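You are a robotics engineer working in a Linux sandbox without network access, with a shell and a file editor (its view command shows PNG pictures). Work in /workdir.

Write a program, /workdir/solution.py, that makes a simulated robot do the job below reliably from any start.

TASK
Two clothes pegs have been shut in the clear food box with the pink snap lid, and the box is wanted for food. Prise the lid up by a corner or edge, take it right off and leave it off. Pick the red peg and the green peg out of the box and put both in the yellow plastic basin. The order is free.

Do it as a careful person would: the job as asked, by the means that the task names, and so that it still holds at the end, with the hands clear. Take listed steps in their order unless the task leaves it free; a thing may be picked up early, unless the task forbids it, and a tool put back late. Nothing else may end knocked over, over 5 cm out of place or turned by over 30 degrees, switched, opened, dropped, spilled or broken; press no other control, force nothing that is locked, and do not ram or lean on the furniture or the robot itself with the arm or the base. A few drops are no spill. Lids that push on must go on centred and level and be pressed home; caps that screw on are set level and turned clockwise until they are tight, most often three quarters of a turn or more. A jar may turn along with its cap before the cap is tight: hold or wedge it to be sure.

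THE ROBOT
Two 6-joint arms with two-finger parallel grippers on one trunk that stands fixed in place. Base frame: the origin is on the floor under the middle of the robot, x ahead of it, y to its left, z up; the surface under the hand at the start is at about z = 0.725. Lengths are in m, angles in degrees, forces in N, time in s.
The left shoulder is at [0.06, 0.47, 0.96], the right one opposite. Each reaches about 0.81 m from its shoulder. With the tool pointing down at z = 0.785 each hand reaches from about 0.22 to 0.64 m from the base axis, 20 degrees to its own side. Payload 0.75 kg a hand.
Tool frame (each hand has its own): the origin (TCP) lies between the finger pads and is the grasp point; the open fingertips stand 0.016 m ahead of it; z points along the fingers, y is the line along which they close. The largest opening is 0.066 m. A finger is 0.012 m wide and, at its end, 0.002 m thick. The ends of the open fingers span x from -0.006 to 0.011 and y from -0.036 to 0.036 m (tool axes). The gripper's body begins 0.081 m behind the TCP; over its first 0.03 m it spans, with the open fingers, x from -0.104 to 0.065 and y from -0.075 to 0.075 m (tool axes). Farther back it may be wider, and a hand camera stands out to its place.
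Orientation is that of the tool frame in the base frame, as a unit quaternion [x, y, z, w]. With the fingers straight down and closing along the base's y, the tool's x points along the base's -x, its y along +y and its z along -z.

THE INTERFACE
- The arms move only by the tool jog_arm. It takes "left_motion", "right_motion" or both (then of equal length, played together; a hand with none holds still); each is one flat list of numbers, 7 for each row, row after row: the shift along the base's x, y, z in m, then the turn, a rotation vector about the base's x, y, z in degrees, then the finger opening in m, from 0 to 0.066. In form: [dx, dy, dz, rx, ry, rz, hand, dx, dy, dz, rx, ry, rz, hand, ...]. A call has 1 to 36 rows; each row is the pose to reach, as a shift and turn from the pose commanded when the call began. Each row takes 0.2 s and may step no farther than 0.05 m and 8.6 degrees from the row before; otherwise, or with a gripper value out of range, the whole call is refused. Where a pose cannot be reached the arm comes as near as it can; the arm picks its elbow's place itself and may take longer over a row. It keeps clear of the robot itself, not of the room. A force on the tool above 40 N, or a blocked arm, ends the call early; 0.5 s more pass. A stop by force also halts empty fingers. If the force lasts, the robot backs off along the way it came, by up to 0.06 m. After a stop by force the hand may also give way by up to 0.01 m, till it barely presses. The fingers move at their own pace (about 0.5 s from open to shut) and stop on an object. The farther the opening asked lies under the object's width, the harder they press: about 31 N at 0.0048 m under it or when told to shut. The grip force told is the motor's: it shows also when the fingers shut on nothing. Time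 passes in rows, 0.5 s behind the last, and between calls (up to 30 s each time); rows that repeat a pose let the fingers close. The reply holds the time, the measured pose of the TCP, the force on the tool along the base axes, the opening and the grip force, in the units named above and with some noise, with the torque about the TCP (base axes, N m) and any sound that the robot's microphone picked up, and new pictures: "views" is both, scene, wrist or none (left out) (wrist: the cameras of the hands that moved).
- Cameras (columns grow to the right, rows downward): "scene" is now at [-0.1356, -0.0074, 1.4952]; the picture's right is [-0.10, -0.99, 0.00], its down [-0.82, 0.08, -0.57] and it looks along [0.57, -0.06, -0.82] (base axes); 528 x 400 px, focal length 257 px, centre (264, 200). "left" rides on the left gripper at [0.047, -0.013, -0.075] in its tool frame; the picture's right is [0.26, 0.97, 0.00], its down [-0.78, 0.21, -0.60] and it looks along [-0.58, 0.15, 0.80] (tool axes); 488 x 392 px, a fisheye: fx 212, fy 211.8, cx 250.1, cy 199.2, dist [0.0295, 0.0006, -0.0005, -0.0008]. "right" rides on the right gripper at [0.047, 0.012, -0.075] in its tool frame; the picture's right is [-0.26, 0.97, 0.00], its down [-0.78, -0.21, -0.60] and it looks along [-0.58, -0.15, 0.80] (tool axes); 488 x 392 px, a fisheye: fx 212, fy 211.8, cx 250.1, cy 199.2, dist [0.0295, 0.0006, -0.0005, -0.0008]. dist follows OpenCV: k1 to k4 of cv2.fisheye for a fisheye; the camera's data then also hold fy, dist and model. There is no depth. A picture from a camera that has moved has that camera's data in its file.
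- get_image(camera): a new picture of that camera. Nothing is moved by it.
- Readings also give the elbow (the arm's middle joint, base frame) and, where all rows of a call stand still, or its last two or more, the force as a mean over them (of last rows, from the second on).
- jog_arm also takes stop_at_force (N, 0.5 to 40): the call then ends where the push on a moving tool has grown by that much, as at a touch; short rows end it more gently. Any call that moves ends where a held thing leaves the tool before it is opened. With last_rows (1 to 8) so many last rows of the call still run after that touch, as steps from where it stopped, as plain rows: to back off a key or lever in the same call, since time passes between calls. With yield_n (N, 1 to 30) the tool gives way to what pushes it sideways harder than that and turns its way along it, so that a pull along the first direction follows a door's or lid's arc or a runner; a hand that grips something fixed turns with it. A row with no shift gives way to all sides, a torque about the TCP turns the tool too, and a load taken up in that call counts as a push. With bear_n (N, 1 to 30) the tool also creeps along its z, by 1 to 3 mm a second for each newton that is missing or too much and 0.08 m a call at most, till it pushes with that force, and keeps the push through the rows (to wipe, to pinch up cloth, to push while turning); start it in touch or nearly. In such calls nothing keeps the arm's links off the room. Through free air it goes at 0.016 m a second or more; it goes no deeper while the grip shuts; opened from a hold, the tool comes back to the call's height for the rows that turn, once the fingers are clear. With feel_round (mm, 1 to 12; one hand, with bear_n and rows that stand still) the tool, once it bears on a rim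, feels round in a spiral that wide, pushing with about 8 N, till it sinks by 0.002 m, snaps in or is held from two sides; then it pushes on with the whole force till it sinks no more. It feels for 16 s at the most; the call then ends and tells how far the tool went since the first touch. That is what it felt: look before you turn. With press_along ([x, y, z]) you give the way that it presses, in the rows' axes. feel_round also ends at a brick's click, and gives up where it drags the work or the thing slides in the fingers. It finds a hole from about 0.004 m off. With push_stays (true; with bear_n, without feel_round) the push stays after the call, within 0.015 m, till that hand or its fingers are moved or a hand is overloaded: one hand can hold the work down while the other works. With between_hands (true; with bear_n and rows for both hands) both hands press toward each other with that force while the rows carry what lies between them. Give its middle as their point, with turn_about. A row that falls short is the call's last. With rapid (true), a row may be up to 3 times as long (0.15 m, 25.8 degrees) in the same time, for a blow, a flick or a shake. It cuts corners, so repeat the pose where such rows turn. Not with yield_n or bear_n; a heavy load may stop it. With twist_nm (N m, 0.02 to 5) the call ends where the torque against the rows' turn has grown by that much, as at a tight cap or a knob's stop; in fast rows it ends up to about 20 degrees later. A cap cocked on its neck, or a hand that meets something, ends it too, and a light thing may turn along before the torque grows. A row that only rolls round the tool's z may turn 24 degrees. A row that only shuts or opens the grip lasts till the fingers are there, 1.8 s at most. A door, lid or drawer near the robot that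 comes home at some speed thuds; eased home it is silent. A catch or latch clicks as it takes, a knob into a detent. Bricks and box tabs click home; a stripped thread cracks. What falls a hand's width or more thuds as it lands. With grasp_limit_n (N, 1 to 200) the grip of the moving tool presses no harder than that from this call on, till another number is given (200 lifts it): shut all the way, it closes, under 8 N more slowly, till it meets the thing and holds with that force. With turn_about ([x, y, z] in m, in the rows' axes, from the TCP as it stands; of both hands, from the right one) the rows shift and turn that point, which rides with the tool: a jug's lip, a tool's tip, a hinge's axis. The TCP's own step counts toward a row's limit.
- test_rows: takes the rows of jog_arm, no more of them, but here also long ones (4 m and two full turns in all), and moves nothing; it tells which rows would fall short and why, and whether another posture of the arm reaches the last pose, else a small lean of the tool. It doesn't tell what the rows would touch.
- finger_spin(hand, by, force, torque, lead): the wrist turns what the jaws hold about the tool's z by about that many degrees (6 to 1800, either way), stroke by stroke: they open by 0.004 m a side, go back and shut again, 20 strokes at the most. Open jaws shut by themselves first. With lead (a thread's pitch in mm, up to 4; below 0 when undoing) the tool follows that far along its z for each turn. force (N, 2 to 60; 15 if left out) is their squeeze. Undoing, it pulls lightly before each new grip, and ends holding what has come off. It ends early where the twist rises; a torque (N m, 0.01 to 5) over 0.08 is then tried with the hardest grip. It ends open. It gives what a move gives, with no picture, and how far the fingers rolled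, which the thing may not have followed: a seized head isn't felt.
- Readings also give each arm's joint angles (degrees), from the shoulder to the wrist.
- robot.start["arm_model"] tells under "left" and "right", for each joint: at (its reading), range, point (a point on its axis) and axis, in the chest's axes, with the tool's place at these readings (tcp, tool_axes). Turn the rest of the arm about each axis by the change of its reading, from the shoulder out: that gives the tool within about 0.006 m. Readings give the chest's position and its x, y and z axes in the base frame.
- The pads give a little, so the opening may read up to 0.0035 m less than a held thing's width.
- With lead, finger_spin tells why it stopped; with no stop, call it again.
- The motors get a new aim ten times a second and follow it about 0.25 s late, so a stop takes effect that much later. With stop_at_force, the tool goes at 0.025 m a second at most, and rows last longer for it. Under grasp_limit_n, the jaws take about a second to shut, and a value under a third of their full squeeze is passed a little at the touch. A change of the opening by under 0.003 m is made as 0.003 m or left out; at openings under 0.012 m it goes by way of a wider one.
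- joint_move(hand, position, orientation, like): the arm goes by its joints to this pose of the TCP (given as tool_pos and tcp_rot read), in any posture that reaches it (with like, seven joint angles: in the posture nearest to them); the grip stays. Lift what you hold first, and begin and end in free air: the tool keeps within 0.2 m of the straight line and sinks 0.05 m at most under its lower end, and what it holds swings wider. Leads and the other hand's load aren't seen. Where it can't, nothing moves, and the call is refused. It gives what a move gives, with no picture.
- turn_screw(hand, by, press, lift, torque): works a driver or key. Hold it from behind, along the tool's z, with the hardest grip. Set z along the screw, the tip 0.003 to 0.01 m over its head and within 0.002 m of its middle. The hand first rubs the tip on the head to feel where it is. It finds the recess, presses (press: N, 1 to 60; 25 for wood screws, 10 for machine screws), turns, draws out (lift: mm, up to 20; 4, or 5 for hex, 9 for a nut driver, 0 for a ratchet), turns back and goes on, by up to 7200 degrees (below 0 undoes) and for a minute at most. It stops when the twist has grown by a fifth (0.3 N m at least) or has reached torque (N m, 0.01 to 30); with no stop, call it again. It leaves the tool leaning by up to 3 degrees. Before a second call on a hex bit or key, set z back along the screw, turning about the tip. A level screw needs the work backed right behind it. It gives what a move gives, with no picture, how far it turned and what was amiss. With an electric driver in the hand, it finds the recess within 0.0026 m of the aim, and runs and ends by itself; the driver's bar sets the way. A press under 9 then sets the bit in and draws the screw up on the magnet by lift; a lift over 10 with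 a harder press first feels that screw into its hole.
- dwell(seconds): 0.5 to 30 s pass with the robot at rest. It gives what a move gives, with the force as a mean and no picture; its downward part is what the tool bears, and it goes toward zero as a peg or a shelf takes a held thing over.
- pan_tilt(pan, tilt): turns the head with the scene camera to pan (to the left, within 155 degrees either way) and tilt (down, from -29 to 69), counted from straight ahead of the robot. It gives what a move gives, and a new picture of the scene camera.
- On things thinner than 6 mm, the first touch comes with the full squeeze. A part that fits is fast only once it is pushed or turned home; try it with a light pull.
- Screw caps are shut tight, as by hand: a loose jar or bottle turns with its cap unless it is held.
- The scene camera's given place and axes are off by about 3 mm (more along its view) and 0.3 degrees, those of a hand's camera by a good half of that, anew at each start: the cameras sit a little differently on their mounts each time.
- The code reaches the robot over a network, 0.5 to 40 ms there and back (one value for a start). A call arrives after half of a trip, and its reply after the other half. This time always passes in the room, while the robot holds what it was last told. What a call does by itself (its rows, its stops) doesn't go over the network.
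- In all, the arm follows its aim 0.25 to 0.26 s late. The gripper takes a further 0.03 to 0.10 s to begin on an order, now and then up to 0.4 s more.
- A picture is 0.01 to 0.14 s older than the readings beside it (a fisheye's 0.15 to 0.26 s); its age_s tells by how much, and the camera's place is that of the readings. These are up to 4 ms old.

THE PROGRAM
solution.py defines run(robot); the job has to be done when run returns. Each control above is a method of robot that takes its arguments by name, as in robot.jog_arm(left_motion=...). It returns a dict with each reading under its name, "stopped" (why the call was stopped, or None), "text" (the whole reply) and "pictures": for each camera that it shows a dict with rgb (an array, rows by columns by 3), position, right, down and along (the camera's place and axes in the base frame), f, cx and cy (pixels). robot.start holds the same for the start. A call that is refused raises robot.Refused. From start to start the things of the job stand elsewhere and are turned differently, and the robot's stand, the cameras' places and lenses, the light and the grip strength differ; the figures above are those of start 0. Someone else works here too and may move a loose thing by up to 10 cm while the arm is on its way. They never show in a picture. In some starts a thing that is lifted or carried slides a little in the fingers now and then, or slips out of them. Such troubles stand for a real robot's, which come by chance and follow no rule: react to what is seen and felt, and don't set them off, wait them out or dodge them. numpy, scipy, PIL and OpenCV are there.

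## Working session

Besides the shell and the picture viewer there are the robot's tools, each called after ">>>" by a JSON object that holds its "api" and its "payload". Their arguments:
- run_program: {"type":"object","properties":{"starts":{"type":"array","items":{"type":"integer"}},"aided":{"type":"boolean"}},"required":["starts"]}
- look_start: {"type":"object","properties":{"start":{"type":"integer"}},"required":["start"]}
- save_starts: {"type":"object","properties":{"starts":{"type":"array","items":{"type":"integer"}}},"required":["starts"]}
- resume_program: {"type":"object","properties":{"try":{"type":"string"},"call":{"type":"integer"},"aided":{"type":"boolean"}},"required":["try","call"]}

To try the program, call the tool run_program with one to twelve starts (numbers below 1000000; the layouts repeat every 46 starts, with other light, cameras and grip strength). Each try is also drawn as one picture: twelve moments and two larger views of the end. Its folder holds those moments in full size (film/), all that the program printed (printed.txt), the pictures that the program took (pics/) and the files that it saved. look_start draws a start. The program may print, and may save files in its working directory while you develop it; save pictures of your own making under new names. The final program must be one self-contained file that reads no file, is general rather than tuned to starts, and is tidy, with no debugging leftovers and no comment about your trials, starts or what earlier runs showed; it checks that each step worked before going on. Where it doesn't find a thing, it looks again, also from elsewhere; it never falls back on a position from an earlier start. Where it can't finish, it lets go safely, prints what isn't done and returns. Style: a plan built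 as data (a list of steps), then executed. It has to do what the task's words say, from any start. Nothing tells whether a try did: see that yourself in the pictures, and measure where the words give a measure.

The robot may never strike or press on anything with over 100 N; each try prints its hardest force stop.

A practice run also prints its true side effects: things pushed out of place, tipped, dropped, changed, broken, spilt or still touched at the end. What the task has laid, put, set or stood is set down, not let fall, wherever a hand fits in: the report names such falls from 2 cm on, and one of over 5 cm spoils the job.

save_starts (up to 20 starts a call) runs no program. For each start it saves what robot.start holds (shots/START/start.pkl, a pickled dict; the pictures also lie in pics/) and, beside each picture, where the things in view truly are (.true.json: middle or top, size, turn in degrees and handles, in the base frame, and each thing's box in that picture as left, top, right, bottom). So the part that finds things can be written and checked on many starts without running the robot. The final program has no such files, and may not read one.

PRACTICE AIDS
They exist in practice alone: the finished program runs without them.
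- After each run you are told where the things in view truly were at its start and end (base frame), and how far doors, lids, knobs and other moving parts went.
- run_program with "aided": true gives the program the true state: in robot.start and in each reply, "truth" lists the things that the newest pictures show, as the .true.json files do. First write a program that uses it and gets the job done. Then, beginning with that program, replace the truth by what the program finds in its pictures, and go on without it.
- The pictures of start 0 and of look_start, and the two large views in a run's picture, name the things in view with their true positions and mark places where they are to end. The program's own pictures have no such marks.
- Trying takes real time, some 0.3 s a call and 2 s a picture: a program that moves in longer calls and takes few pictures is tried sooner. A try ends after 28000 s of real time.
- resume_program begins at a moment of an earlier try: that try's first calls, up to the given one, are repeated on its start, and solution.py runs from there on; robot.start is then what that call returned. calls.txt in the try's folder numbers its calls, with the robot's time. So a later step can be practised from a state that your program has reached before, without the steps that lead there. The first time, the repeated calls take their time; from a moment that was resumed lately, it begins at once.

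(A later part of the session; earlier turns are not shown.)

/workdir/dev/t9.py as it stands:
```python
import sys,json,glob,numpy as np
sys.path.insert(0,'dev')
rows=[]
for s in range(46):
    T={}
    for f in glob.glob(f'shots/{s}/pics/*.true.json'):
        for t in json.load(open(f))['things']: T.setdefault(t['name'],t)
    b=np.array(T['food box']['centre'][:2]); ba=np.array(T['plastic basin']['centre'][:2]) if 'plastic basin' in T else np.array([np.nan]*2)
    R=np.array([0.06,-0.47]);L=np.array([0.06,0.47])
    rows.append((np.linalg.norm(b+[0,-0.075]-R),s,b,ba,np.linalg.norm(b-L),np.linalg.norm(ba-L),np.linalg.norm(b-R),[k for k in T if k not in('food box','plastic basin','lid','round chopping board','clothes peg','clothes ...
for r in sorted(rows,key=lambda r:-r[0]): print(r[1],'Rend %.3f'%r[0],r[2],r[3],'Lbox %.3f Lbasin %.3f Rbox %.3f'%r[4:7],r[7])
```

View /workdir/dev/m0.png

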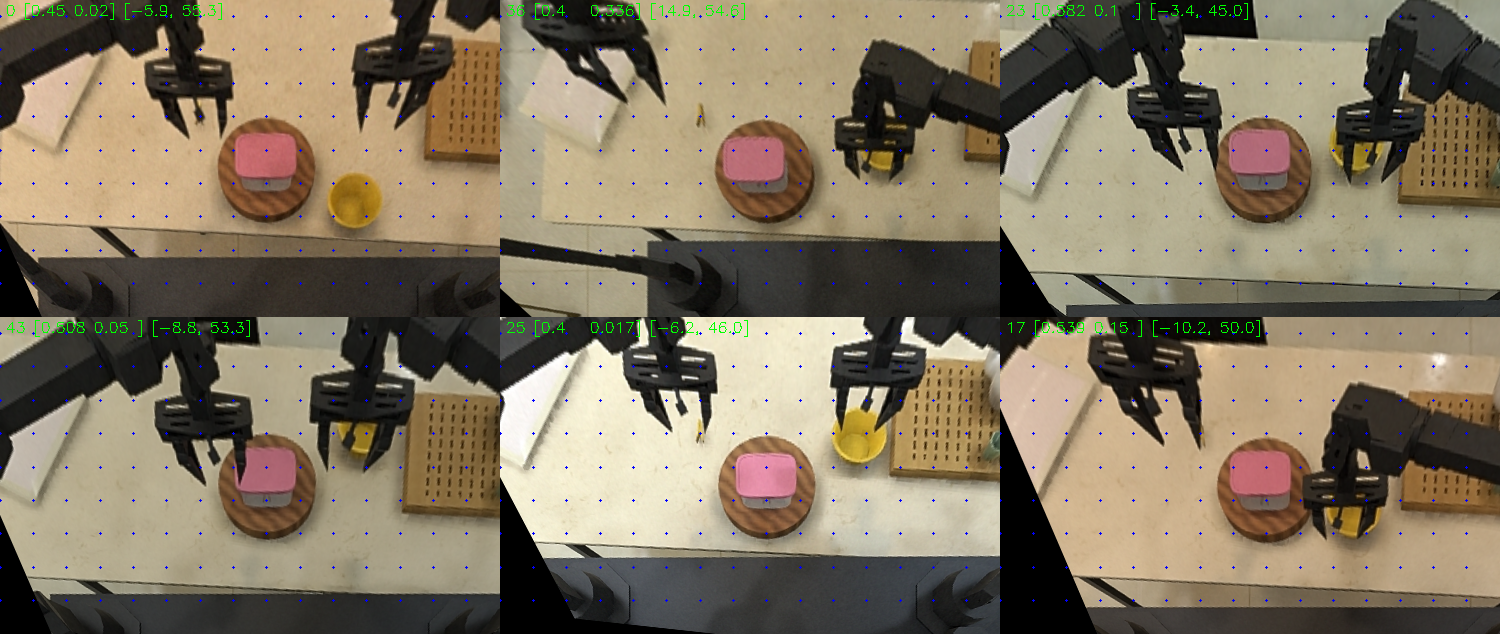

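```bash
cd /workdir; ls; ls dev; wc -l dev/*.py; cat dev/lib0.py dev/kin0.py
```

```text
dev
pics
runs
shots
solution.py
start0
cam.py
col.py
e1.py
e10.py
e11.py
e12.py
e13.py
e2.py
e3.py
e4.py
e5.py
e6.py
e7.py
e8.py
e9.py
fing.py
kin0.py
last.sh
lib0.py
m0.png
m1.png
m2.png
m3.png
mk.sh
mont.py
o.png
o2.png
ov.py
pr.sh
show.py
summ.py
t1.py
t10.py
t11.py
t2.py
t3.py
t4.py
t5.py
t6.py
t7.py
t8.py
t9.py
tips.py
tri.py
vis0.py
x0.py
   15 dev/cam.py
   23 dev/col.py
   19 dev/e1.py
    7 dev/e10.py
   16 dev/e11.py
   16 dev/e12.py
   20 dev/e13.py
   20 dev/e2.py
   15 dev/e3.py
   19 dev/e4.py
   20 dev/e5.py
   23 dev/e6.py
   13 dev/e7.py
   28 dev/e8.py
    9 dev/e9.py
   20 dev/fing.py
   34 dev/kin0.py
   56 dev/lib0.py
   11 dev/mont.py
   23 dev/ov.py
   16 dev/show.py
   10 dev/summ.py
   23 dev/t1.py
   25 dev/t10.py
   16 dev/t11.py
    8 dev/t2.py
   39 dev/t3.py
   18 dev/t4.py
   25 dev/t5.py
   12 dev/t6.py
   13 dev/t7.py
   16 dev/t8.py
   11 dev/t9.py
   12 dev/tips.py
   29 dev/tri.py
   88 dev/vis0.py
   56 dev/x0.py
  824 total
import numpy as np, cv2, pickle, json
from scipy.spatial.transform import Rotation as Rot
np.set_printoptions(precision=4, suppress=True, linewidth=200)
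QUIET=True
def unit(v): v=np.asarray(v,float); return v/np.linalg.norm(v)
def frame(z,x):
    z=unit(z); x=np.asarray(x,float); x=unit(x-z*(x@z)); return np.c_[x,np.cross(z,x),z]
def aim(az,pitch,roll=0):
    """az heading, pitch below horizontal, roll 0: camera below (tool x down/back)"""
    a,p=np.radians([az,pitch])
    z=np.array([np.cos(a)*np.cos(p),np.sin(a)*np.cos(p),-np.sin(p)])
    x=np.array([-np.cos(a)*np.sin(p),-np.sin(a)*np.sin(p),-np.cos(p)])
    return frame(z,x)@Rot.from_euler('z',roll,degrees=True).as_matrix()
class Bot:
    def __init__(s,robot):
        s.r=robot; s.last=robot.start; s.cmd={}; s.grip={}; s.n=0
        for h in ('left','right'):
            s.cmd[h]=s.pose(h); s.grip[h]=s.last[h+'_opening']
    def pose(s,h): return np.array(s.last[h+'_tool_pos']),Rot.from_quat(s.last[h+'_tcp_rot']).as_matrix()
    def rows(s,h,p,R,grip,step=0.04,turn=8,n=None,hold=0):
        p0,R0=s.cmd[h]; d=p-p0; w=np.degrees(Rot.from_matrix(R@R0.T).as_rotvec())
        n=n or max(1,int(np.ceil(max(np.linalg.norm(d)/step,np.linalg.norm(w)/turn))))
        return [list(d*k/n)+list(w*k/n)+[grip] for k in list(range(1,n+1))+[n]*hold]
    def go(s,h,p=None,R=None,grip=None,step=0.04,turn=8,hold=0,tag='',**kw):
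        p=s.cmd[h][0] if p is None else np.asarray(p,float); R=s.cmd[h][1] if R is None else R
        grip=s.grip[h] if grip is None else grip
        rows=s.rows(h,p,R,grip,step,turn,hold=hold)
        before=s.pose(h)
        if len(rows)>36:
            r=rows[29]; p0,R0=s.cmd[h]
            s.go(h,p0+r[:3],Rot.from_rotvec(np.radians(r[3:6])).as_matrix()@R0,grip,step,turn)
            return s.go(h,p,R,grip,step,turn,hold,tag,**kw)
        s.last=s.r.jog_arm(**{h+'_motion':[float(v) for r in rows for v in r]},**kw)
        s.grip[h]=grip
        s.cmd[h]=(p,R) if not s.last['stopped'] else s.pose(h)
        s.rep(h,tag); return s.last
    def by(s,h,d,**kw): return s.go(h,s.cmd[h][0]+d,**kw)
    def jm(s,h,p,R,like=None):
        kw={} if like is None else dict(like=[float(v) for v in like])
        s.last=s.r.joint_move(hand=h,position=[float(v) for v in p],orientation=[float(v) for v in Rot.from_matrix(R).as_quat()],**kw)
        s.cmd[h]=(np.array(p,float),R); s.rep(h,'jm')
    def rep(s,h,tag=''):
        p,R=s.pose(h); L=s.last
        print(f"[{L['clock']}] {tag} {h} p",p,'err',(p-s.cmd[h][0])*1000,'rerr',np.degrees(Rot.from_matrix(R@s.cmd[h][1].T).as_rotvec()).round(1),'F',L[h+'_wrist_force'],'T',L[h+'_torque'],'op',L[h+'_opening'],L[h+'_grasp_force'],'q',L[h+'_joint angles'],'STOP '+str(L['stopped']) if L['stopped'] else '')
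        extra={k:v for k,v in L.items() if not k.startswith(('left_','right_','chest','head')) and 'joints allow' not in k and k not in('pictures','text','clock','stopped','truth')}
        if extra: print('     extra',extra)
        if L.get('truth') and not QUIET: s.tr(L['truth'])
    def tr(s,T):
        for t in T:
            if t['name'] in('lid','food box'): print('      ',t['name'],t['centre'],t.get('yaw'),t.get('tilt'),t.get('foot_top_z'))
    def shot(s,c,name=None):
        r=s.r.get_image(camera=c); p=r['pictures'][c]
        s.n+=1
        pickle.dump(dict(pic=p,read={k:v for k,v in s.last.items() if k!='pictures'},truth=r.get('truth')),open(f'{name or "s"}_{s.n:02d}_{c}.pkl','wb'))
        if r.get('truth'): s.tr(r['truth'])
        return p
def rot(axis,deg): return Rot.from_rotvec(np.radians(deg)*unit(axis)).as_matrix()
class Chain:
    J=[0,1,3,4,5,6]
    def __init__(s,start,h):
        m=start['arm_model'][h]; C=np.array(start['chest axes']).T; o=np.array(start['chest position'])
        s.at=np.array(m['at'])[s.J]; s.range=np.array(m['range'])[s.J]
        s.pt=np.array(m['point'])[s.J]@C.T+o; s.ax=np.array([unit(a) for a in np.array(m['axis'])[s.J]])@C.T
        s.p=C@m['tcp']+o; s.R=Rot.from_matrix(C@np.array(m['tool_axes']).T).as_matrix()
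        s.S=s.pt[1]; s.L1=np.linalg.norm(s.pt[2]-s.pt[1]); s.L2=np.linalg.norm(s.pt[4]-s.pt[2]); s.L3=np.linalg.norm(s.p-s.pt[4])
    def fk(s,q,upto=6):
        R=np.eye(3); t=np.zeros(3); pts=[]
        for k in range(upto):
            pts.append(R@s.pt[k]+t)
            A=rot(s.ax[k],q[k]-s.at[k]); t=t+R@(s.pt[k]-A@s.pt[k]); R=R@A
        return R@s.p+t,R@s.R,pts,R
    def ik(s,p,R):
        """both wrist postures; [] when out of reach"""
        w=p-R[:,2]*s.L3-s.S; d=np.linalg.norm(w)
        if d>s.L1+s.L2-1e-4: return []
        def he(v): return np.degrees(np.arctan2(v[1],v[0])),np.degrees(np.arctan2(v[2],np.hypot(v[0],v[1])))
        h0,e1=he(s.pt[2]-s.pt[1]); h0,e2=he(s.pt[4]-s.pt[2]); h,e=he(w)
        a=np.degrees(np.arccos(np.clip((s.L1**2+d*d-s.L2**2)/(2*s.L1*d),-1,1))); b=np.degrees(np.arccos(np.clip((s.L2**2+d*d-s.L1**2)/(2*s.L2*d),-1,1)))
        q=[s.at[0]+(h-h0)*s.ax[0][2],s.at[1]+e1-(e+a),s.at[2]+(a+b)-(e1-e2),0,0,0]
        R0=s.fk(q)[1]; A=s.fk(q,3)[3]
        # roll, pitch, roll about the forearm
        F=frame(R0[:,2],A@s.ax[2]); M=F.T@R@R0.T@F
        s4=np.sign((A@s.ax[3])@F[:,2]); s6=np.sign(s.ax[5]@s.R[:,2])
        import warnings
        with warnings.catch_warnings():
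            warnings.simplefilter('ignore'); x,y,z=Rot.from_matrix(M).as_euler('ZXZ',degrees=True)
        wr=lambda v:(v+180)%360-180
        return [np.array(q[:3]+[wr(s4*x),y,wr(s6*z)]),np.array(q[:3]+[wr(s4*(x+180)),-y,wr(s6*(z+180))])]
    def margin(s,q): return min((q-s.range[:,0]).min(),(s.range[:,1]-q).min())
def seven(q): return [q[0],q[1],0,q[2],q[3],q[4],q[5]]
```

```bash
cd /workdir; cat dev/vis0.py dev/x0.py
```

```text
from scipy.optimize import least_squares
from scipy.ndimage import map_coordinates
LID=np.array([0.116,0.163,0.010]); LID_R=0.024
def axes(pic): return np.c_[pic['right'],pic['down'],pic['along']]
def project(pic,P):
    X,Y,Z=((np.atleast_2d(P)-pic['position'])@axes(pic)).T
    if pic.get('model')!='fisheye': return np.c_[pic['cx']+pic['f']*X/Z,pic['cy']+pic['f']*Y/Z]-OFF
    r=np.hypot(X,Y)+1e-12; t=np.arctan2(r,Z); d=t*np.polyval(list(pic['dist'][::-1])+[1],t*t)
    return np.c_[pic['cx']+pic['f']*d*X/r,pic['cy']+pic['fy']*d*Y/r]-OFF
OFF=0.5
def rays(pic,px):
    px=np.atleast_2d(px)+OFF
    x=(px[:,0]-pic['cx'])/pic['f']; y=(px[:,1]-pic['cy'])/pic.get('fy',pic['f'])
    if pic.get('model')!='fisheye': v=np.c_[x,y,np.ones_like(x)]
    else:
        d=np.hypot(x,y)+1e-12; t=d.copy()
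        for _ in range(8): t=d/np.polyval(list(pic['dist'][::-1])+[1],t*t)
        v=np.c_[np.sin(t)*x/d,np.sin(t)*y/d,np.cos(t)]
    v=v@axes(pic).T
    return v/np.linalg.norm(v,axis=1,keepdims=True)
def ring(sx,sy,r,z,n=7):
    pts=[]
    for k,(a,b) in enumerate([(1,1),(-1,1),(-1,-1),(1,-1)]):
        t=np.linspace(0,np.pi/2,n)+k*np.pi/2
        pts.append(np.c_[a*(sx/2-r)+r*np.cos(t),b*(sy/2-r)+r*np.sin(t),np.full(n,z)])
    return np.vstack(pts)
def se(a,b,z,m=48,n=5):
    t=np.linspace(0,2*np.pi,m,endpoint=False);c,s=np.cos(t),np.sin(t);r=(np.abs(c)**n+np.abs(s)**n)**(-1/n)
    return np.c_[a*r*c,b*r*s,np.full(m,z)]
def lid_shape(): return np.vstack([se(0.0568,0.0789,-0.0047),se(0.0573,0.0794,0.0034),se(0.0566,0.0787,0.0046)])
def chroma(pic):
    im=cv2.GaussianBlur(pic['rgb'].astype(np.float32),(0,0),0.8)+5
    return np.log(im[...,0]/im[...,1]),np.log(im[...,2]/im[...,1]),im.max(2)
def pink_mask(pic):
    u,v,V=chroma(pic)
    im=cv2.GaussianBlur(pic['rgb'].astype(np.float32),(0,0),0.8)
    return (u>0.08)&(u<0.9)&(v>-0.1)&(v<0.35)&(im[...,0]+im[...,2]-2*im[...,1]>25)
FINGER=np.array([(0.0085,0,0.016),(-0.001,0,0.016),(0.0085,0.002,0.016),(0.022,0.0,-0.04),(-0.015,0,-0.06),(0.028,0,-0.058),(0.022,0.018,-0.035),(-0.015,0.018,-0.035),(0.028,0.03,-0.058),(0.028,0.03,-0.045)])
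def finger_mask(pic,p,R,opening,grow=5):
    m=np.zeros(pic['rgb'].shape[:2],np.uint8)
    for s in(-1,1):
        F=(FINGER+[0,opening/2,0])*[1,s,1]
        t=np.linspace(0,1,6)[:,None,None,None]
        Q=(F[:,None]*t+F[None]*(1-t)).reshape(-1,3)
        cv2.fillConvexPoly(m,cv2.convexHull(project(pic,Q@R.T+p).round().astype(np.int32)),1)
    return cv2.dilate(m,cv2.getStructuringElement(cv2.MORPH_ELLIPSE,(2*grow+1,2*grow+1)))>0
def blob_edge(pic,blob,feat,hidden=None):
    c=max(cv2.findContours(blob.astype(np.uint8),cv2.RETR_EXTERNAL,cv2.CHAIN_APPROX_NONE)[0],key=len)[:,0].astype(float)
    t=np.roll(c,-3,0)-np.roll(c,3,0); n=np.c_[-t[:,1],t[:,0]]/(np.linalg.norm(t,axis=1,keepdims=True)+1e-9)
    s=np.arange(-3.5,3.6,0.25)
    P=c[:,None]+n[:,None]*s[None,:,None]
    f=map_coordinates(feat,[P[...,1],P[...,0]],order=1,mode='nearest')
    hi,lo=f[:,:5].mean(1),f[:,-5:].mean(1)
    e=s[0]+0.25*(np.clip((f-lo[:,None])/np.maximum(hi-lo,1)[:,None],0,1).sum(1)-0.5)
    q=c+n*e[:,None]
    H,W=blob.shape
    ok=(hi-lo>20)&(c[:,0]>3)&(c[:,0]<W-4)&(c[:,1]>3)&(c[:,1]<H-4)
    if pic.get('model')=='fisheye': ok&=np.hypot(c[:,0]-pic['cx'],c[:,1]-pic['cy'])<238
    if hidden is not None: ok&=~hidden[c[:,1].astype(int),c[:,0].astype(int)]
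    return q[ok]
def outline_gap(origin,D,P):
    """angle of each ray D outside the outline of the convex body P"""
    V=P-origin; V/=np.linalg.norm(V,axis=1,keepdims=True)
    B=frame(V.mean(0),[0.3,0.5,0.8]); W=V@B
    H=V[cv2.convexHull((W[:,:2]/W[:,2:]).astype(np.float32)*1000,returnPoints=False)[:,0]]
    N=np.cross(H,np.roll(H,-1,0)); N/=np.linalg.norm(N,axis=1,keepdims=True)+1e-12
    N*=-np.sign(N@B[:,2])[:,None]
    return (D@N.T).max(1)
def lid_edge(pic,guess,hidden=None):
    m=cv2.morphologyEx(pink_mask(pic).astype(np.uint8),cv2.MORPH_OPEN,np.ones((2,2),np.uint8))
    n,lab,st,cen=cv2.connectedComponentsWithStats(m)
    g=project(pic,guess)[0]
    sc=[st[i,4]/(1+(np.linalg.norm(cen[i]-g)/60)**4) for i in range(1,n)]
    if not sc: return None
    im=pic['rgb'].astype(np.float32)
    return blob_edge(pic,lab==1+int(np.argmax(sc)),im[...,0]+im[...,2]-2*im[...,1],hidden)
def fit_lid(pic,q,c0,R0,shape=None,sp=0.03,sr=(6,6,10),pivot=None):
    shape=lid_shape() if shape is None else shape
    D=rays(pic,q); o=np.array(pic['position'])
    def pose(x): return c0+x[:3]*1e-3,Rot.from_rotvec(np.radians(x[3:6])).as_matrix()@R0
    def res(x,s):
        c,R=pose(x); g=outline_gap(o,D,shape@R.T+c)*pic['f']+0.3
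        g=np.sign(g)*s*np.sqrt(np.log1p((g/s)**2))
        return np.r_[g*0.5,x[:3]*1e-3/sp,x[3:6]/np.array(sr)]
    x=np.zeros(6)
    for s in(20,4,1): x=least_squares(res,x,args=(s,),diff_step=None,x_scale=1,max_nfev=30).x
    c,R=pose(x); g=outline_gap(o,D,shape@R.T+c)*pic['f']+0.3
    return c,R,g
TIP=np.array([0.004,0,0.016])
def see(b,h,c0,R0=np.eye(3)):
    pic=b.shot(h); p,R=b.pose(h)
    q=lid_edge(pic,c0,finger_mask(pic,p,R,b.last[h+'_opening']))
    c,Rl,g=fit_lid(pic,q,c0,R0)
    print('   lid',h,c,np.degrees(Rot.from_matrix(Rl).as_rotvec()).round(1),len(g),np.median(np.abs(g)).round(2),'tip in lid',(Rl.T@(p+R@TIP-c)*1000).round(1),'z',Rl.T@R[:,2],'y',Rl.T@R[:,1])
    return c,Rl
def reach(b,h,p,R,n=2,**kw):
    """go, then take out what the reading says is missing"""
    b.go(h,p+b.cmd[h][0]-b.pose(h)[0],R,**kw)
    kw.pop('grip',None)
    for _ in range(n):
        e=p-b.pose(h)[0]
        if np.linalg.norm(e)<0.001: break
        b.by(h,e,tag='fix',**kw)
def jm(b,h,p,R,branch=0):
    ch=Chain(b.r.start if 'arm_model' in b.r.start else pickle.load(open('/workdir/shots/0/start.pkl','rb')),h)
    q=min(ch.ik(p,R),key=lambda q:abs(q[3])) if branch==0 else max(ch.ik(p,R),key=lambda q:abs(q[3]))
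    print('   ik',q); b.jm(h,p,R,seven(q))
def hd(a): return np.array([np.cos(np.radians(a)),np.sin(np.radians(a)),0])
def both(b,tl,tr,n=1,hold=0,tag='',grips=None,**kw):
    rows={}
    for h,t in(('left',tl),('right',tr)):
        p,R=t if t is not None else b.cmd[h]
        rows[h+'_motion']=[float(v) for r in b.rows(h,p,R,b.grip[h],n=n,hold=hold) for v in r]
    b.last=b.r.jog_arm(**rows,**kw)
    for h,t in(('left',tl),('right',tr)):
        if b.last['stopped']: b.cmd[h]=b.pose(h)
        elif t is not None: b.cmd[h]=t
        brief(b,h,tag)
def brief(b,h,tag=''):
    p,R=b.pose(h); L=b.last
    print(f"[{L['clock']}] {tag} {h[0]}",(p*1000).round(1),'e',((p-b.cmd[h][0])*1000).round(1),'re',np.degrees(Rot.from_matrix(R@b.cmd[h][1].T).as_rotvec()).round(1),'F',L[h+'_wrist_force'],'T',L[h+'_torque'],L[h+'_opening'],L[h+'_grasp_force'],'STOP '+str(L['stopped']) if L['stopped'] else '',{k:v for k,v in L.items() if 'sound' in k or 'hear' in k} or '')
Bot.rep=brief
def see(b,h,c0,R0=np.eye(3),tip=np.array([0.0086,0,0.016])):
    r=b.r.get_image(camera=h); pic=r['pictures'][h]; p,R=b.pose(h); b.n+=1
    pickle.dump(dict(pic=pic,read={k:v for k,v in b.last.items() if k!='pictures'},truth=r.get('truth')),open(f's_{b.n:02d}_{h}.pkl','wb'))
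    q=lid_edge(pic,c0,finger_mask(pic,p,R,b.last[h+'_opening']))
    c,Rl,g=fit_lid(pic,q,c0,R0)
    T={t['name']:t for t in r.get('truth') or []}
    tt=' '.join(f"{k[-3:]} {T[k]['centre']} {T[k]['yaw']} {T[k]['tilt']}" for k in('lid','food box') if k in T)
    print('     lid',(c*1000).round(0),np.degrees(Rot.from_matrix(Rl).as_rotvec()).round(1),np.median(np.abs(g)).round(2),'tip',(Rl.T@(p+R@tip-c)*1000).round(1),'y',(Rl.T@R[:,1]).round(2),tt)
    return c,Rl
def chain(b,h): return Chain(b.r.start if 'arm_model' in b.r.start else pickle.load(open('/workdir/shots/0/start.pkl','rb')),h)
def jm(b,h,p,R,branch=None):
    ch=chain(b,h); Q=ch.ik(p,R)
    q=max(Q,key=lambda q:min(175-abs(q[3]),175-abs(q[5])))
    print('   ik',q.round(0)); b.jm(h,p,R,seven(q))
def give(b,h,F,tip=np.array([0,0,0.016])):
    """shift and turn of the command that presses with F"""
    ch=chain(b,h); q=np.array(b.last[h+'_joint angles'])[Chain.J]; p,R=ch.fk(q)[:2]; dq=np.zeros(6)
    for k,K in enumerate([170,150,170,400,400,400]):
        d=q.copy(); d[k]+=0.01; p2,R2=ch.fk(d)[:2]
        dq[k]=np.degrees((p2+R2@tip-p-R@tip)@F/np.radians(0.01)/K)
    p2,R2=ch.fk(q+dq)[:2]
    return p2-p,R2@R.T
```

```bash
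cd /workdir; for f in e8 e11 e12 e13; do echo "#### $f"; cat dev/$f.py; done; cat dev/cam.py dev/show.py dev/mk.sh
```

```text
#### e8
def run(robot):
    b=Bot(robot)
    c=np.array([0.45,0.02,0.816])
    RL=aim(-64,15,225); RR=aim(62,40,0)
    tipL=np.array([0.0086,0,0.016]); tipR=np.array([-0.001,0,0.016])
    b.go('left',grip=0.008); b.go('right',grip=0.0)
    jm(b,'left',c+[-0.01,0.13,0.06]-RL@tipL,RL)
    jm(b,'right',c+[-0.02,-0.12,0.09]-RR@tipR,RR)
    cl,Rl=see(b,'left',c)
    cr,Rr=see(b,'right',c,tip=tipR)
    reach(b,'right',cr+[0,-0.10,0.0]-RR@tipR,RR,n=1)
    reach(b,'right',cr+[-0.002,-0.081,-0.016]-RR@tipR,RR,n=2)
    reach(b,'left',cl+Rl@[0,0.10,0.005]-Rl@RL@tipL,Rl@RL,n=1)
    cl,Rl=see(b,'left',cl,Rl)
    reach(b,'left',cl+Rl@[0,0.09,-0.014]-Rl@RL@tipL,Rl@RL,n=1)
    cl,Rl=see(b,'left',cl,Rl)
    reach(b,'left',cl+Rl@[0,0.076,-0.014]-Rl@RL@tipL,Rl@RL,n=1,step=0.005)
    cl,Rl=see(b,'left',cl,Rl)
    b.shot('right')
    H=28
    dl,Al=give(b,'left',np.array([0,-H,0])); dr,Ar=give(b,'right',np.array([0,H,0]))
    print(dl,dr)
    both(b,(b.cmd['left'][0]+dl,Al@b.cmd['left'][1]),(b.cmd['right'][0]+dr,Ar@b.cmd['right'][1]),n=6,hold=2,tag='squeeze')
    cl,Rl=see(b,'left',cl,Rl)
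    b.go('left',grip=0.04,hold=2,tag='open')
    print(b.last['text'][:300])
    cl,Rl=see(b,'left',cl,Rl)
    b.shot('right'); b.shot('scene')
#### e11
def run(robot):
    b=Bot(robot); b.grip={'left':0.008,'right':0.0}
    cl,Rl=see(b,'left',np.array([0.461,0.022,0.82]))
    pr,Rr=b.pose('right')
    reach(b,'right',pr+[0,-0.003,-0.012],Rr,n=1)
    reach(b,'right',pr+[0,0.006,-0.012],Rr,n=1)
    cl,Rl=see(b,'left',cl,Rl)
    for H in(5,5,5,5):
        dl,Al=give(b,'left',np.array([0,-H,0])); dr,Ar=give(b,'right',np.array([0,H,0]))
        both(b,(b.cmd['left'][0]+dl,Al@b.cmd['left'][1]),(b.cmd['right'][0]+dr,Ar@b.cmd['right'][1]),n=2,tag='sq')
        cl,Rl=see(b,'left',cl,Rl)
        b.go('left',grip=0.04,hold=1,tag='open')
        cl,Rl=see(b,'left',cl,Rl)
        if b.last['stopped'] or b.last.get('heard'): break
        b.go('left',grip=0.008,hold=1,tag='close')
    b.shot('right')
#### e12
def run(robot):
    b=Bot(robot); b.grip={'left':0.04,'right':0.0}
    tip=np.array([0.004,0,0.016])
    cl,Rl=see(b,'left',np.array([0.468,0.024,0.825]))
    both(b,(b.cmd['left'][0]+[0,0.03,0.0],b.cmd['left'][1]),(b.cmd['right'][0]+[0,-0.022,-0.008],b.cmd['right'][1]),n=4,hold=2,tag='off')
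    b.by('left',[0,0,0.03],hold=2)
    cl,Rl=see(b,'left',cl,Rl)
    R=Rl@aim(-90,10,270)
    reach(b,'left',cl+Rl@[0,0.095,0.004]-R@tip,R,grip=0.032,hold=1)
    b.shot('left')
    reach(b,'left',cl+Rl@[0,0.072,0.004]-R@tip,R,n=1,step=0.006,hold=1)
    b.shot('left')
    b.go('left',grip=0.0,hold=3); b.shot('left')
    b.by('left',[0,0,0.08],step=0.01); b.shot('left'); b.shot('scene')
    b.last=robot.dwell(seconds=5); b.shot('left')
    print(b.last['left_joint angles'])
#### e13
def run(robot):
    b=Bot(robot); b.grip={'left':0.0,'right':0.0}
    tip=np.array([0.004,0,0.016]); table=0.729
    b.by('right',[0,-0.05,0.15])
    b.by('left',[0,0,0.03])
    spot=np.array([0.46,0.35,table])
    R=aim(-90,22,270)
    reach(b,'left',spot+[0,0,0.15]-R@tip,R,n=0,step=0.025)
    reach(b,'left',spot+[0,0,0.06]-R@tip,R,n=1,step=0.01,hold=1)
    b.shot('left'); b.shot('scene')
    b.go('left',grip=0.014,hold=2); b.shot('left')
    for h,th in((0.04,30),(0.022,38),(0.012,44)):
        R=aim(-90,th,270)
        reach(b,'left',spot+[0,0,h]-R@tip,R,n=0,step=0.006,turn=3,hold=1); b.shot('left')
    b.shot('scene')
    b.by('left',[0,0.025,0.004],step=0.006); b.shot('left')
    b.by('left',[0,0,0.1]); b.shot('left')
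    R=aim(0,90,90)
    jm(b,'left',np.array([0.45,0.03,0.87]),R); b.go('left',grip=0.026); b.shot('left'); b.shot('scene')
    b.by('left',[0,0,-0.05],hold=1); b.shot('left')
import numpy as np, json, pickle, cv2
def proj(c,P):
    P=np.atleast_2d(P)-np.array(c['position'])
    X=P@np.array(c['right']);Y=P@np.array(c['down']);Z=P@np.array(c['along'])
    if c.get('model')=='fisheye':
        r=np.hypot(X,Y)+1e-12;th=np.arctan2(r,Z);k=c['dist']
        td=th*(1+k[0]*th**2+k[1]*th**4+k[2]*th**6+k[3]*th**8)
        return np.c_[c['cx']+c['f']*td*X/r,c['cy']+c['fy']*td*Y/r]
    return np.c_[c['cx']+c['f']*X/Z,c['cy']+c['f']*Y/Z]
def truth(s):
    th={}
    for c in ['scene','left','right']:
        for t in json.load(open(f'/workdir/shots/{s}/pics/000_{c}.true.json'))['things']: th[t['name']]=t
    return th
def start(s): return pickle.load(open(f'/workdir/shots/{s}/start.pkl','rb'))
import sys,numpy as np
from PIL import Image,ImageDraw
# usage: show.py out scale cols file[:l,t,r,b] ...
out,S,cols=sys.argv[1],float(sys.argv[2]),int(sys.argv[3]); ims=[]
import pickle
for a in sys.argv[4:]:
    f,*c=a.split(':')
    im=Image.fromarray(pickle.load(open(f,'rb'))['pic']['rgb']) if f.endswith('.pkl') else Image.open(f).convert('RGB')
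    if c: im=im.crop([int(v) for v in c[0].split(',')])
    im=im.resize((int(im.width*S),int(im.height*S)),Image.BICUBIC)
    ImageDraw.Draw(im).text((3,3),'/'.join(f.split('/')[-3:]),fill=(0,255,0))
    ims.append(im)
w=max(i.width for i in ims);h=max(i.height for i in ims)
M=Image.new('RGB',(w*cols,h*((len(ims)+cols-1)//cols)))
for k,i in enumerate(ims): M.paste(i,(k%cols*w,k//cols*h))
M.save(out)
cd /workdir; cat dev/lib0.py dev/kin0.py dev/vis0.py dev/x0.py dev/$1.py > solution.py
```

```bash
cd /workdir; ls runs runs/019_start0 runs/019_start0/* | head -100; cat runs/019_start0/printed.txt | cut -c1-220; cat shots/0/pics/000_scene.true.json | head -c 2500; python3 dev/t9.py
```

```text
runs/019_start0/calls.txt
runs/019_start0/film.png
runs/019_start0/printed.txt
runs/019_start0/s_01_left.pkl
runs/019_start0/s_02_scene.pkl
runs/019_start0/s_03_left.pkl
runs/019_start0/s_04_left.pkl
runs/019_start0/s_05_left.pkl
runs/019_start0/s_06_left.pkl
runs/019_start0/s_07_scene.pkl
runs/019_start0/s_08_left.pkl
runs/019_start0/s_09_left.pkl
runs/019_start0/s_10_left.pkl
runs/019_start0/s_11_scene.pkl
runs/019_start0/s_12_left.pkl
runs/019_start0/solution.py

runs:
004_start1
005_start0
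006_start0
007_start0
008_start0
009_start0
010_start0
011_start0
012_start0
013_start0
014_start0
015_start0
016_start0
017_start0
018_start0
019_start0

runs/019_start0:
calls.txt
film
film.png
pics
printed.txt
s_01_left.pkl
s_02_scene.pkl
s_03_left.pkl
s_04_left.pkl
s_05_left.pkl
s_06_left.pkl
s_07_scene.pkl
s_08_left.pkl
s_09_left.pkl
s_10_left.pkl
s_11_scene.pkl
s_12_left.pkl
solution.py

runs/019_start0/film:
00_22s.png
01_28s.png
02_34s.png
03_41s.png
04_49s.png
05_50s.png
06_50s.png
07_55s.png
08_55s.png
09_61s.png
10_62s.png
11_63s.png

runs/019_start0/pics:
061_left.json
061_left.png
068_left.json
068_left.png
069_scene.json
069_scene.png
071_left.json
071_left.png
073_left.json
073_left.png
075_left.json
075_left.png
078_left.json
078_left.png
079_scene.json
079_scene.png
081_left.json
081_left.png
083_left.json
083_left.png
087_left.json
087_left.png
088_scene.json
088_scene.png
090_left.json
090_left.png
[42.6]  r [ 450.8 -126.5  927.8] e [  1.9   2.7 -12.7] re [-0.1  1.  -0.2] F [8.5, 7.1, -6.3] T [-0.04, -0.21, -0.33] 0.0 24.4  
[43.3]  l [461.7 111.7 918.2] e [ 0.1 -0.4 -3.4] re [-0.   0.5 -0.1] F [3.5, -1.0, -8.8] T [-0.37, 0.05, -0.13] 0.0086 30.7  
[46.0]  l [462.6 361.8 901.3] e [-1.3 -3.4 12.9] re [-1.1 -0.7 -0.4] F [-9.7, -3.9, 0.9] T [0.21, -0.05, 0.33] 0.0086 31.4  
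[48.9]  l [461.3 364.7 800.3] e [-4.  -3.6 18.2] re [-1.2 -1.1 -0.8] F [-10.8, -2.9, 7.4] T [-0.24, 0.08, -0.29] 0.0086 30.9  
[49.8] fix l [464.  365.9 794.7] e [-4.  -2.5 17.9] re [-1.1 -1.2 -0.8] F [-11.1, -2.6, 8.7] T [-0.16, 0.06, -0.23] 0.0086 31.1  
       food box [0.456, 0.03, 0.789] 93.0 0 [0.76, 0.817]
       lid [0.453, 0.279, 0.759] 90.0 21 [0.725, 0.793]
       food box [0.456, 0.03, 0.789] 93.0 0 [0.76, 0.817]
       lid [0.453, 0.279, 0.759] 90.0 21 [0.725, 0.793]
[51.2]  l [465.9 366.2 794.4] e [-2.1 -2.2 17.6] re [-1.1 -1.2 -0.7] F [-10.8, -2.1, 7.8] T [0.12, -0.05, 0.18] 0.0137 0.1  
       food box [0.456, 0.03, 0.789] 93.0 0 [0.76, 0.817]
       lid [0.454, 0.279, 0.757] 89.0 20 [0.725, 0.79]
[52.5]  l [461.1 364.6 767.9] e [-5.  -1.5  8.5] re [-1.7  0.1 -0.7] F [10.4, 3.0, -9.4] T [-0.35, 0.05, -0.07] 0.0137 0.0  
       food box [0.456, 0.03, 0.789] 93.0 0 [0.76, 0.817]
       lid [0.452, 0.278, 0.745] 91.0 10 [0.725, 0.764]
[53.9]  l [463.7 362.8 757.4] e [-5.3 -1.3  5.1] re [-1.7  0.2 -1.1] F [12.4, 3.3, -5.6] T [-0.38, 0.06, -0.11] 0.0142 1.9  
       food box [0.456, 0.03, 0.789] 93.0 0 [0.76, 0.817]
       lid [0.454, 0.276, 0.739] 90.0 6 [0.724, 0.753]
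[55.0]  l [464.3 361.4 752.2] e [-5.  -1.4  5.2] re [-1.5  0.5 -0.9] F [13.2, 2.2, -5.1] T [-0.38, 0.13, -0.08] 0.0144 2.9  
       food box [0.456, 0.03, 0.789] 93.0 0 [0.76, 0.817]
       lid [0.455, 0.275, 0.735] 90.0 4 [0.724, 0.746]
       food box [0.456, 0.03, 0.789] 93.0 0 [0.76, 0.817]
       lid [0.455, 0.275, 0.735] 90.0 4 [0.724, 0.746]
[57.3]  l [461.6 382.5 754.5] e [0. 0. 0.] re [0. 0. 0.] F [-3.3, -1.3, 1.3] T [0.17, -0.06, 0.09] 0.0137 0.1 STOP stopped in row 5 (left hand): the held thing left the tool; the commanded pose is now the measured one 
       food box [0.456, 0.03, 0.789] 93.0 0 [0.76, 0.817]
       lid [0.454, 0.287, 0.73] 91.0 0 [0.725, 0.734]
[58.4]  l [460.8 382.8 844.4] e [ -0.8   0.3 -10.1] re [-0.2  1.   0.1] F [10.8, -0.7, -7.0] T [0.14, -0.2, 0.27] 0.0137 0.1  
       food box [0.456, 0.03, 0.789] 93.0 0 [0.76, 0.817]
       lid [0.454, 0.287, 0.73] 91.0 0 [0.725, 0.734]
   ik [ 48.  59.  30.  -0.  91. -42.]
[60.6] jm l [447.7  33.3 861.2] e [-2.3  3.3 -8.8] re [0.7 1.2 0.2] F [-14.5, 16.0, 0.6] T [0.18, 0.34, 0.04] 0.0137 0.0  
[62.0]  l [446.9  33.2 862.5] e [-3.1  3.2 -7.5] re [0.7 1.4 0.2] F [0.3, -1.0, 1.6] T [0.34, 0.17, 0.05] 0.0257 0.1  
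       food box [0.456, 0.03, 0.789] 93.0 0 [0.76, 0.817]
       lid [0.454, 0.287, 0.73] 91.0 0 [0.725, 0.734]
       food box [0.456, 0.03, 0.789] 93.0 0 [0.76, 0.817]
       lid [0.454, 0.287, 0.73] 91.0 0 [0.725, 0.734]
[63.2]  l [448.4  31.7 815.7] e [-1.6  1.7 -4.3] re [0.5 0.3 0.2] F [4.1, -3.9, 4.3] T [0.2, 0.32, -0.04] 0.0257 0.0  
       food box [0.456, 0.03, 0.789] 93.0 0 [0.76, 0.817]
       lid [0.454, 0.287, 0.73] 91.0 0 [0.725, 0.734]
{"time_s": 0.0, "things": [{"name": "food box", "centre": [0.45, 0.02, 0.789], "size": [0.151, 0.108, 0.057], "yaw": 90.0, "tilt": 0, "foot_top_z": [0.76, 0.817], "box": [220, 184, 261, 196]}, {"name": "plastic basin", "centre": [0.364, -0.228, 0.751], "size": [0.14, 0.14, 0.051], "yaw": -159.0, "tilt": 0, "foot_top_z": [0.725, 0.776], "box": [291, 178, 336, 214]}, {"name": "lid", "centre": [0.45, 0.02, 0.816], "size": [0.163, 0.116, 0.01], "yaw": 90.0, "tilt": 0, "foot_top_z": [0.811, 0.821], "box": [216, 160, 263, 189]}, {"name": "round chopping board", "centre": [0.47, 0.02, 0.742], "size": [0.28, 0.28, 0.035], "yaw": 90.0, "tilt": 0, "foot_top_z": [0.725, 0.76], "box": [202, 152, 278, 217]}, {"name": "clothes peg", "centre": [0.651, 0.214, 0.73], "size": [0.011, 0.062, 0.011], "yaw": 90.0, "tilt": 0, "foot_top_z": [0.725, 0.736]}, {"name": "clothes peg jaw", "centre": [0.651, 0.225, 0.73], "moves": "turns", "axis": [0.0, 0.0, 1.0], "pivot": [0.65, 0.22, 0.73], "now": -0.0, "shut_open": [0.0, 26.0]}]}36 Rend 0.806 [0.4   0.336] [ 0.483 -0.014] Lbox 0.365 Lbasin 0.643 Rbox 0.875 []
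34 Rend 0.802 [0.4   0.331] [0.36  0.072] Lbox 0.367 Lbasin 0.498 Rbox 0.870 []
8 Rend 0.768 [0.4   0.294] [0.409 0.039] Lbox 0.383 Lbasin 0.555 Rbox 0.836 []
38 Rend 0.751 [0.4   0.275] [0.531 0.001] Lbox 0.392 Lbasin 0.665 Rbox 0.819 []
28 Rend 0.742 [0.45  0.236] [ 0.455 -0.056] Lbox 0.455 Lbasin 0.658 Rbox 0.807 []
45 Rend 0.738 [0.45  0.231] [ 0.37 -0.05] Lbox 0.457 Lbasin 0.605 Rbox 0.802 []
31 Rend 0.732 [0.45  0.224] [ 0.441 -0.134] Lbox 0.461 Lbasin 0.714 Rbox 0.796 []
12 Rend 0.726 [0.4   0.246] [ 0.352 -0.042] Lbox 0.407 Lbasin 0.589 Rbox 0.793 []
17 Rend 0.726 [0.539 0.15 ] [ 0.482 -0.103] Lbox 0.576 Lbasin 0.712 Rbox 0.783 []
23 Rend 0.719 [0.582 0.1  ] [ 0.651 -0.167] Lbox 0.640 Lbasin 0.869 Rbox 0.773 []
5 Rend 0.717 [0.526 0.15 ] [ 0.464 -0.134] Lbox 0.565 Lbasin 0.727 Rbox 0.776 []
11 Rend 0.717 [0.4   0.236] [ 0.463 -0.121] Lbox 0.413 Lbasin 0.715 Rbox 0.784 []
19 Rend 0.711 [0.4   0.229] [ 0.49  -0.127] Lbox 0.417 Lbasin 0.736 Rbox 0.777 []
21 Rend 0.707 [0.51 0.15] [ 0.541 -0.077] Lbox 0.552 Lbasin 0.728 Rbox 0.766 []
32 Rend 0.705 [0.4   0.223] [ 0.402 -0.079] Lbox 0.420 Lbasin 0.647 Rbox 0.772 []
6 Rend 0.704 [0.45  0.191] [ 0.591 -0.131] Lbox 0.480 Lbasin 0.802 Rbox 0.767 []
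18 Rend 0.699 [0.554 0.1  ] [ 0.521 -0.196] Lbox 0.617 Lbasin 0.810 Rbox 0.754 []
42 Rend 0.681 [0.45  0.163] [ 0.394 -0.124] Lbox 0.496 Lbasin 0.681 Rbox 0.743 []
10 Rend 0.680 [0.526 0.1  ] [ 0.456 -0.176] Lbox 0.595 Lbasin 0.758 Rbox 0.736 []
27 Rend 0.671 [0.4   0.184] [ 0.404 -0.126] Lbox 0.444 Lbasin 0.688 Rbox 0.737 []
14 Rend 0.671 [0.513 0.1  ] [ 0.572 -0.186] Lbox 0.585 Lbasin 0.832 Rbox 0.728 []
15 Rend 0.669 [0.45  0.148] [ 0.574 -0.135] Lbox 0.506 Lbasin 0.794 Rbox 0.731 []
20 Rend 0.663 [0.501 0.1  ] [ 0.553 -0.188] Lbox 0.576 Lbasin 0.822 Rbox 0.721 []
39 Rend 0.663 [0.437 0.15 ] [ 0.472 -0.133] Lbox 0.494 Lbasin 0.730 Rbox 0.726 []
29 Rend 0.658 [0.494 0.1  ] [ 0.42  -0.184] Lbox 0.570 Lbasin 0.747 Rbox 0.716 []
35 Rend 0.656 [0.49 0.1 ] [ 0.483 -0.178] Lbox 0.567 Lbasin 0.774 Rbox 0.714 ['tea tray']
41 Rend 0.653 [0.486 0.1  ] [ 0.499 -0.193] Lbox 0.564 Lbasin 0.795 Rbox 0.712 []
22 Rend 0.647 [0.477 0.1  ] [ 0.584 -0.196] Lbox 0.557 Lbasin 0.847 Rbox 0.706 []
24 Rend 0.645 [0.405 0.15 ] [ 0.448 -0.129] Lbox 0.471 Lbasin 0.714 Rbox 0.710 []
33 Rend 0.643 [0.47 0.1 ] [ 0.619 -0.163] Lbox 0.552 Lbasin 0.844 Rbox 0.702 []
16 Rend 0.642 [0.4   0.149] [ 0.517 -0.109] Lbox 0.468 Lbasin 0.738 Rbox 0.706 []
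7 Rend 0.639 [0.394 0.15 ] [ 0.389 -0.132] Lbox 0.463 Lbasin 0.686 Rbox 0.704 []
37 Rend 0.638 [0.462 0.1  ] [ 0.393 -0.144] Lbox 0.546 Lbasin 0.698 Rbox 0.697 []
43 Rend 0.631 [0.508 0.05 ] [ 0.675 -0.225] Lbox 0.614 Lbasin 0.928 Rbox 0.686 []
9 Rend 0.626 [0.45  0.095] [ 0.573 -0.227] Lbox 0.541 Lbasin 0.865 Rbox 0.687 []
26 Rend 0.619 [0.45  0.086] [ 0.605 -0.202] Lbox 0.547 Lbasin 0.865 Rbox 0.679 []
3 Rend 0.616 [0.486 0.05 ] [ 0.524 -0.233] Lbox 0.598 Lbasin 0.842 Rbox 0.672 []
2 Rend 0.608 [0.4   0.109] [ 0.384 -0.127] Lbox 0.496 Lbasin 0.679 Rbox 0.671 ['tea cup', 'tea tray']
1 Rend 0.605 [0.408 0.1  ] [ 0.443 -0.183] Lbox 0.508 Lbasin 0.757 Rbox 0.668 []
40 Rend 0.600 [0.463 0.05 ] [ 0.388 -0.2  ] Lbox 0.582 Lbasin 0.746 Rbox 0.658 []
4 Rend 0.583 [0.4   0.079] [ 0.579 -0.194] Lbox 0.518 Lbasin 0.843 Rbox 0.646 []
30 Rend 0.578 [0.4   0.073] [ 0.375 -0.177] Lbox 0.523 Lbasin 0.720 Rbox 0.641 []
13 Rend 0.570 [0.416 0.05 ] [ 0.529 -0.24 ] Lbox 0.551 Lbasin 0.851 Rbox 0.630 []
0 Rend 0.569 [0.45 0.02] [ 0.364 -0.228] Lbox 0.595 Lbasin 0.761 Rbox 0.626 []
44 Rend 0.549 [0.382 0.05 ] [ 0.523 -0.214] Lbox 0.529 Lbasin 0.826 Rbox 0.612 []
25 Rend 0.534 [0.4   0.017] [ 0.547 -0.244] Lbox 0.566 Lbasin 0.864 Rbox 0.594 []
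```

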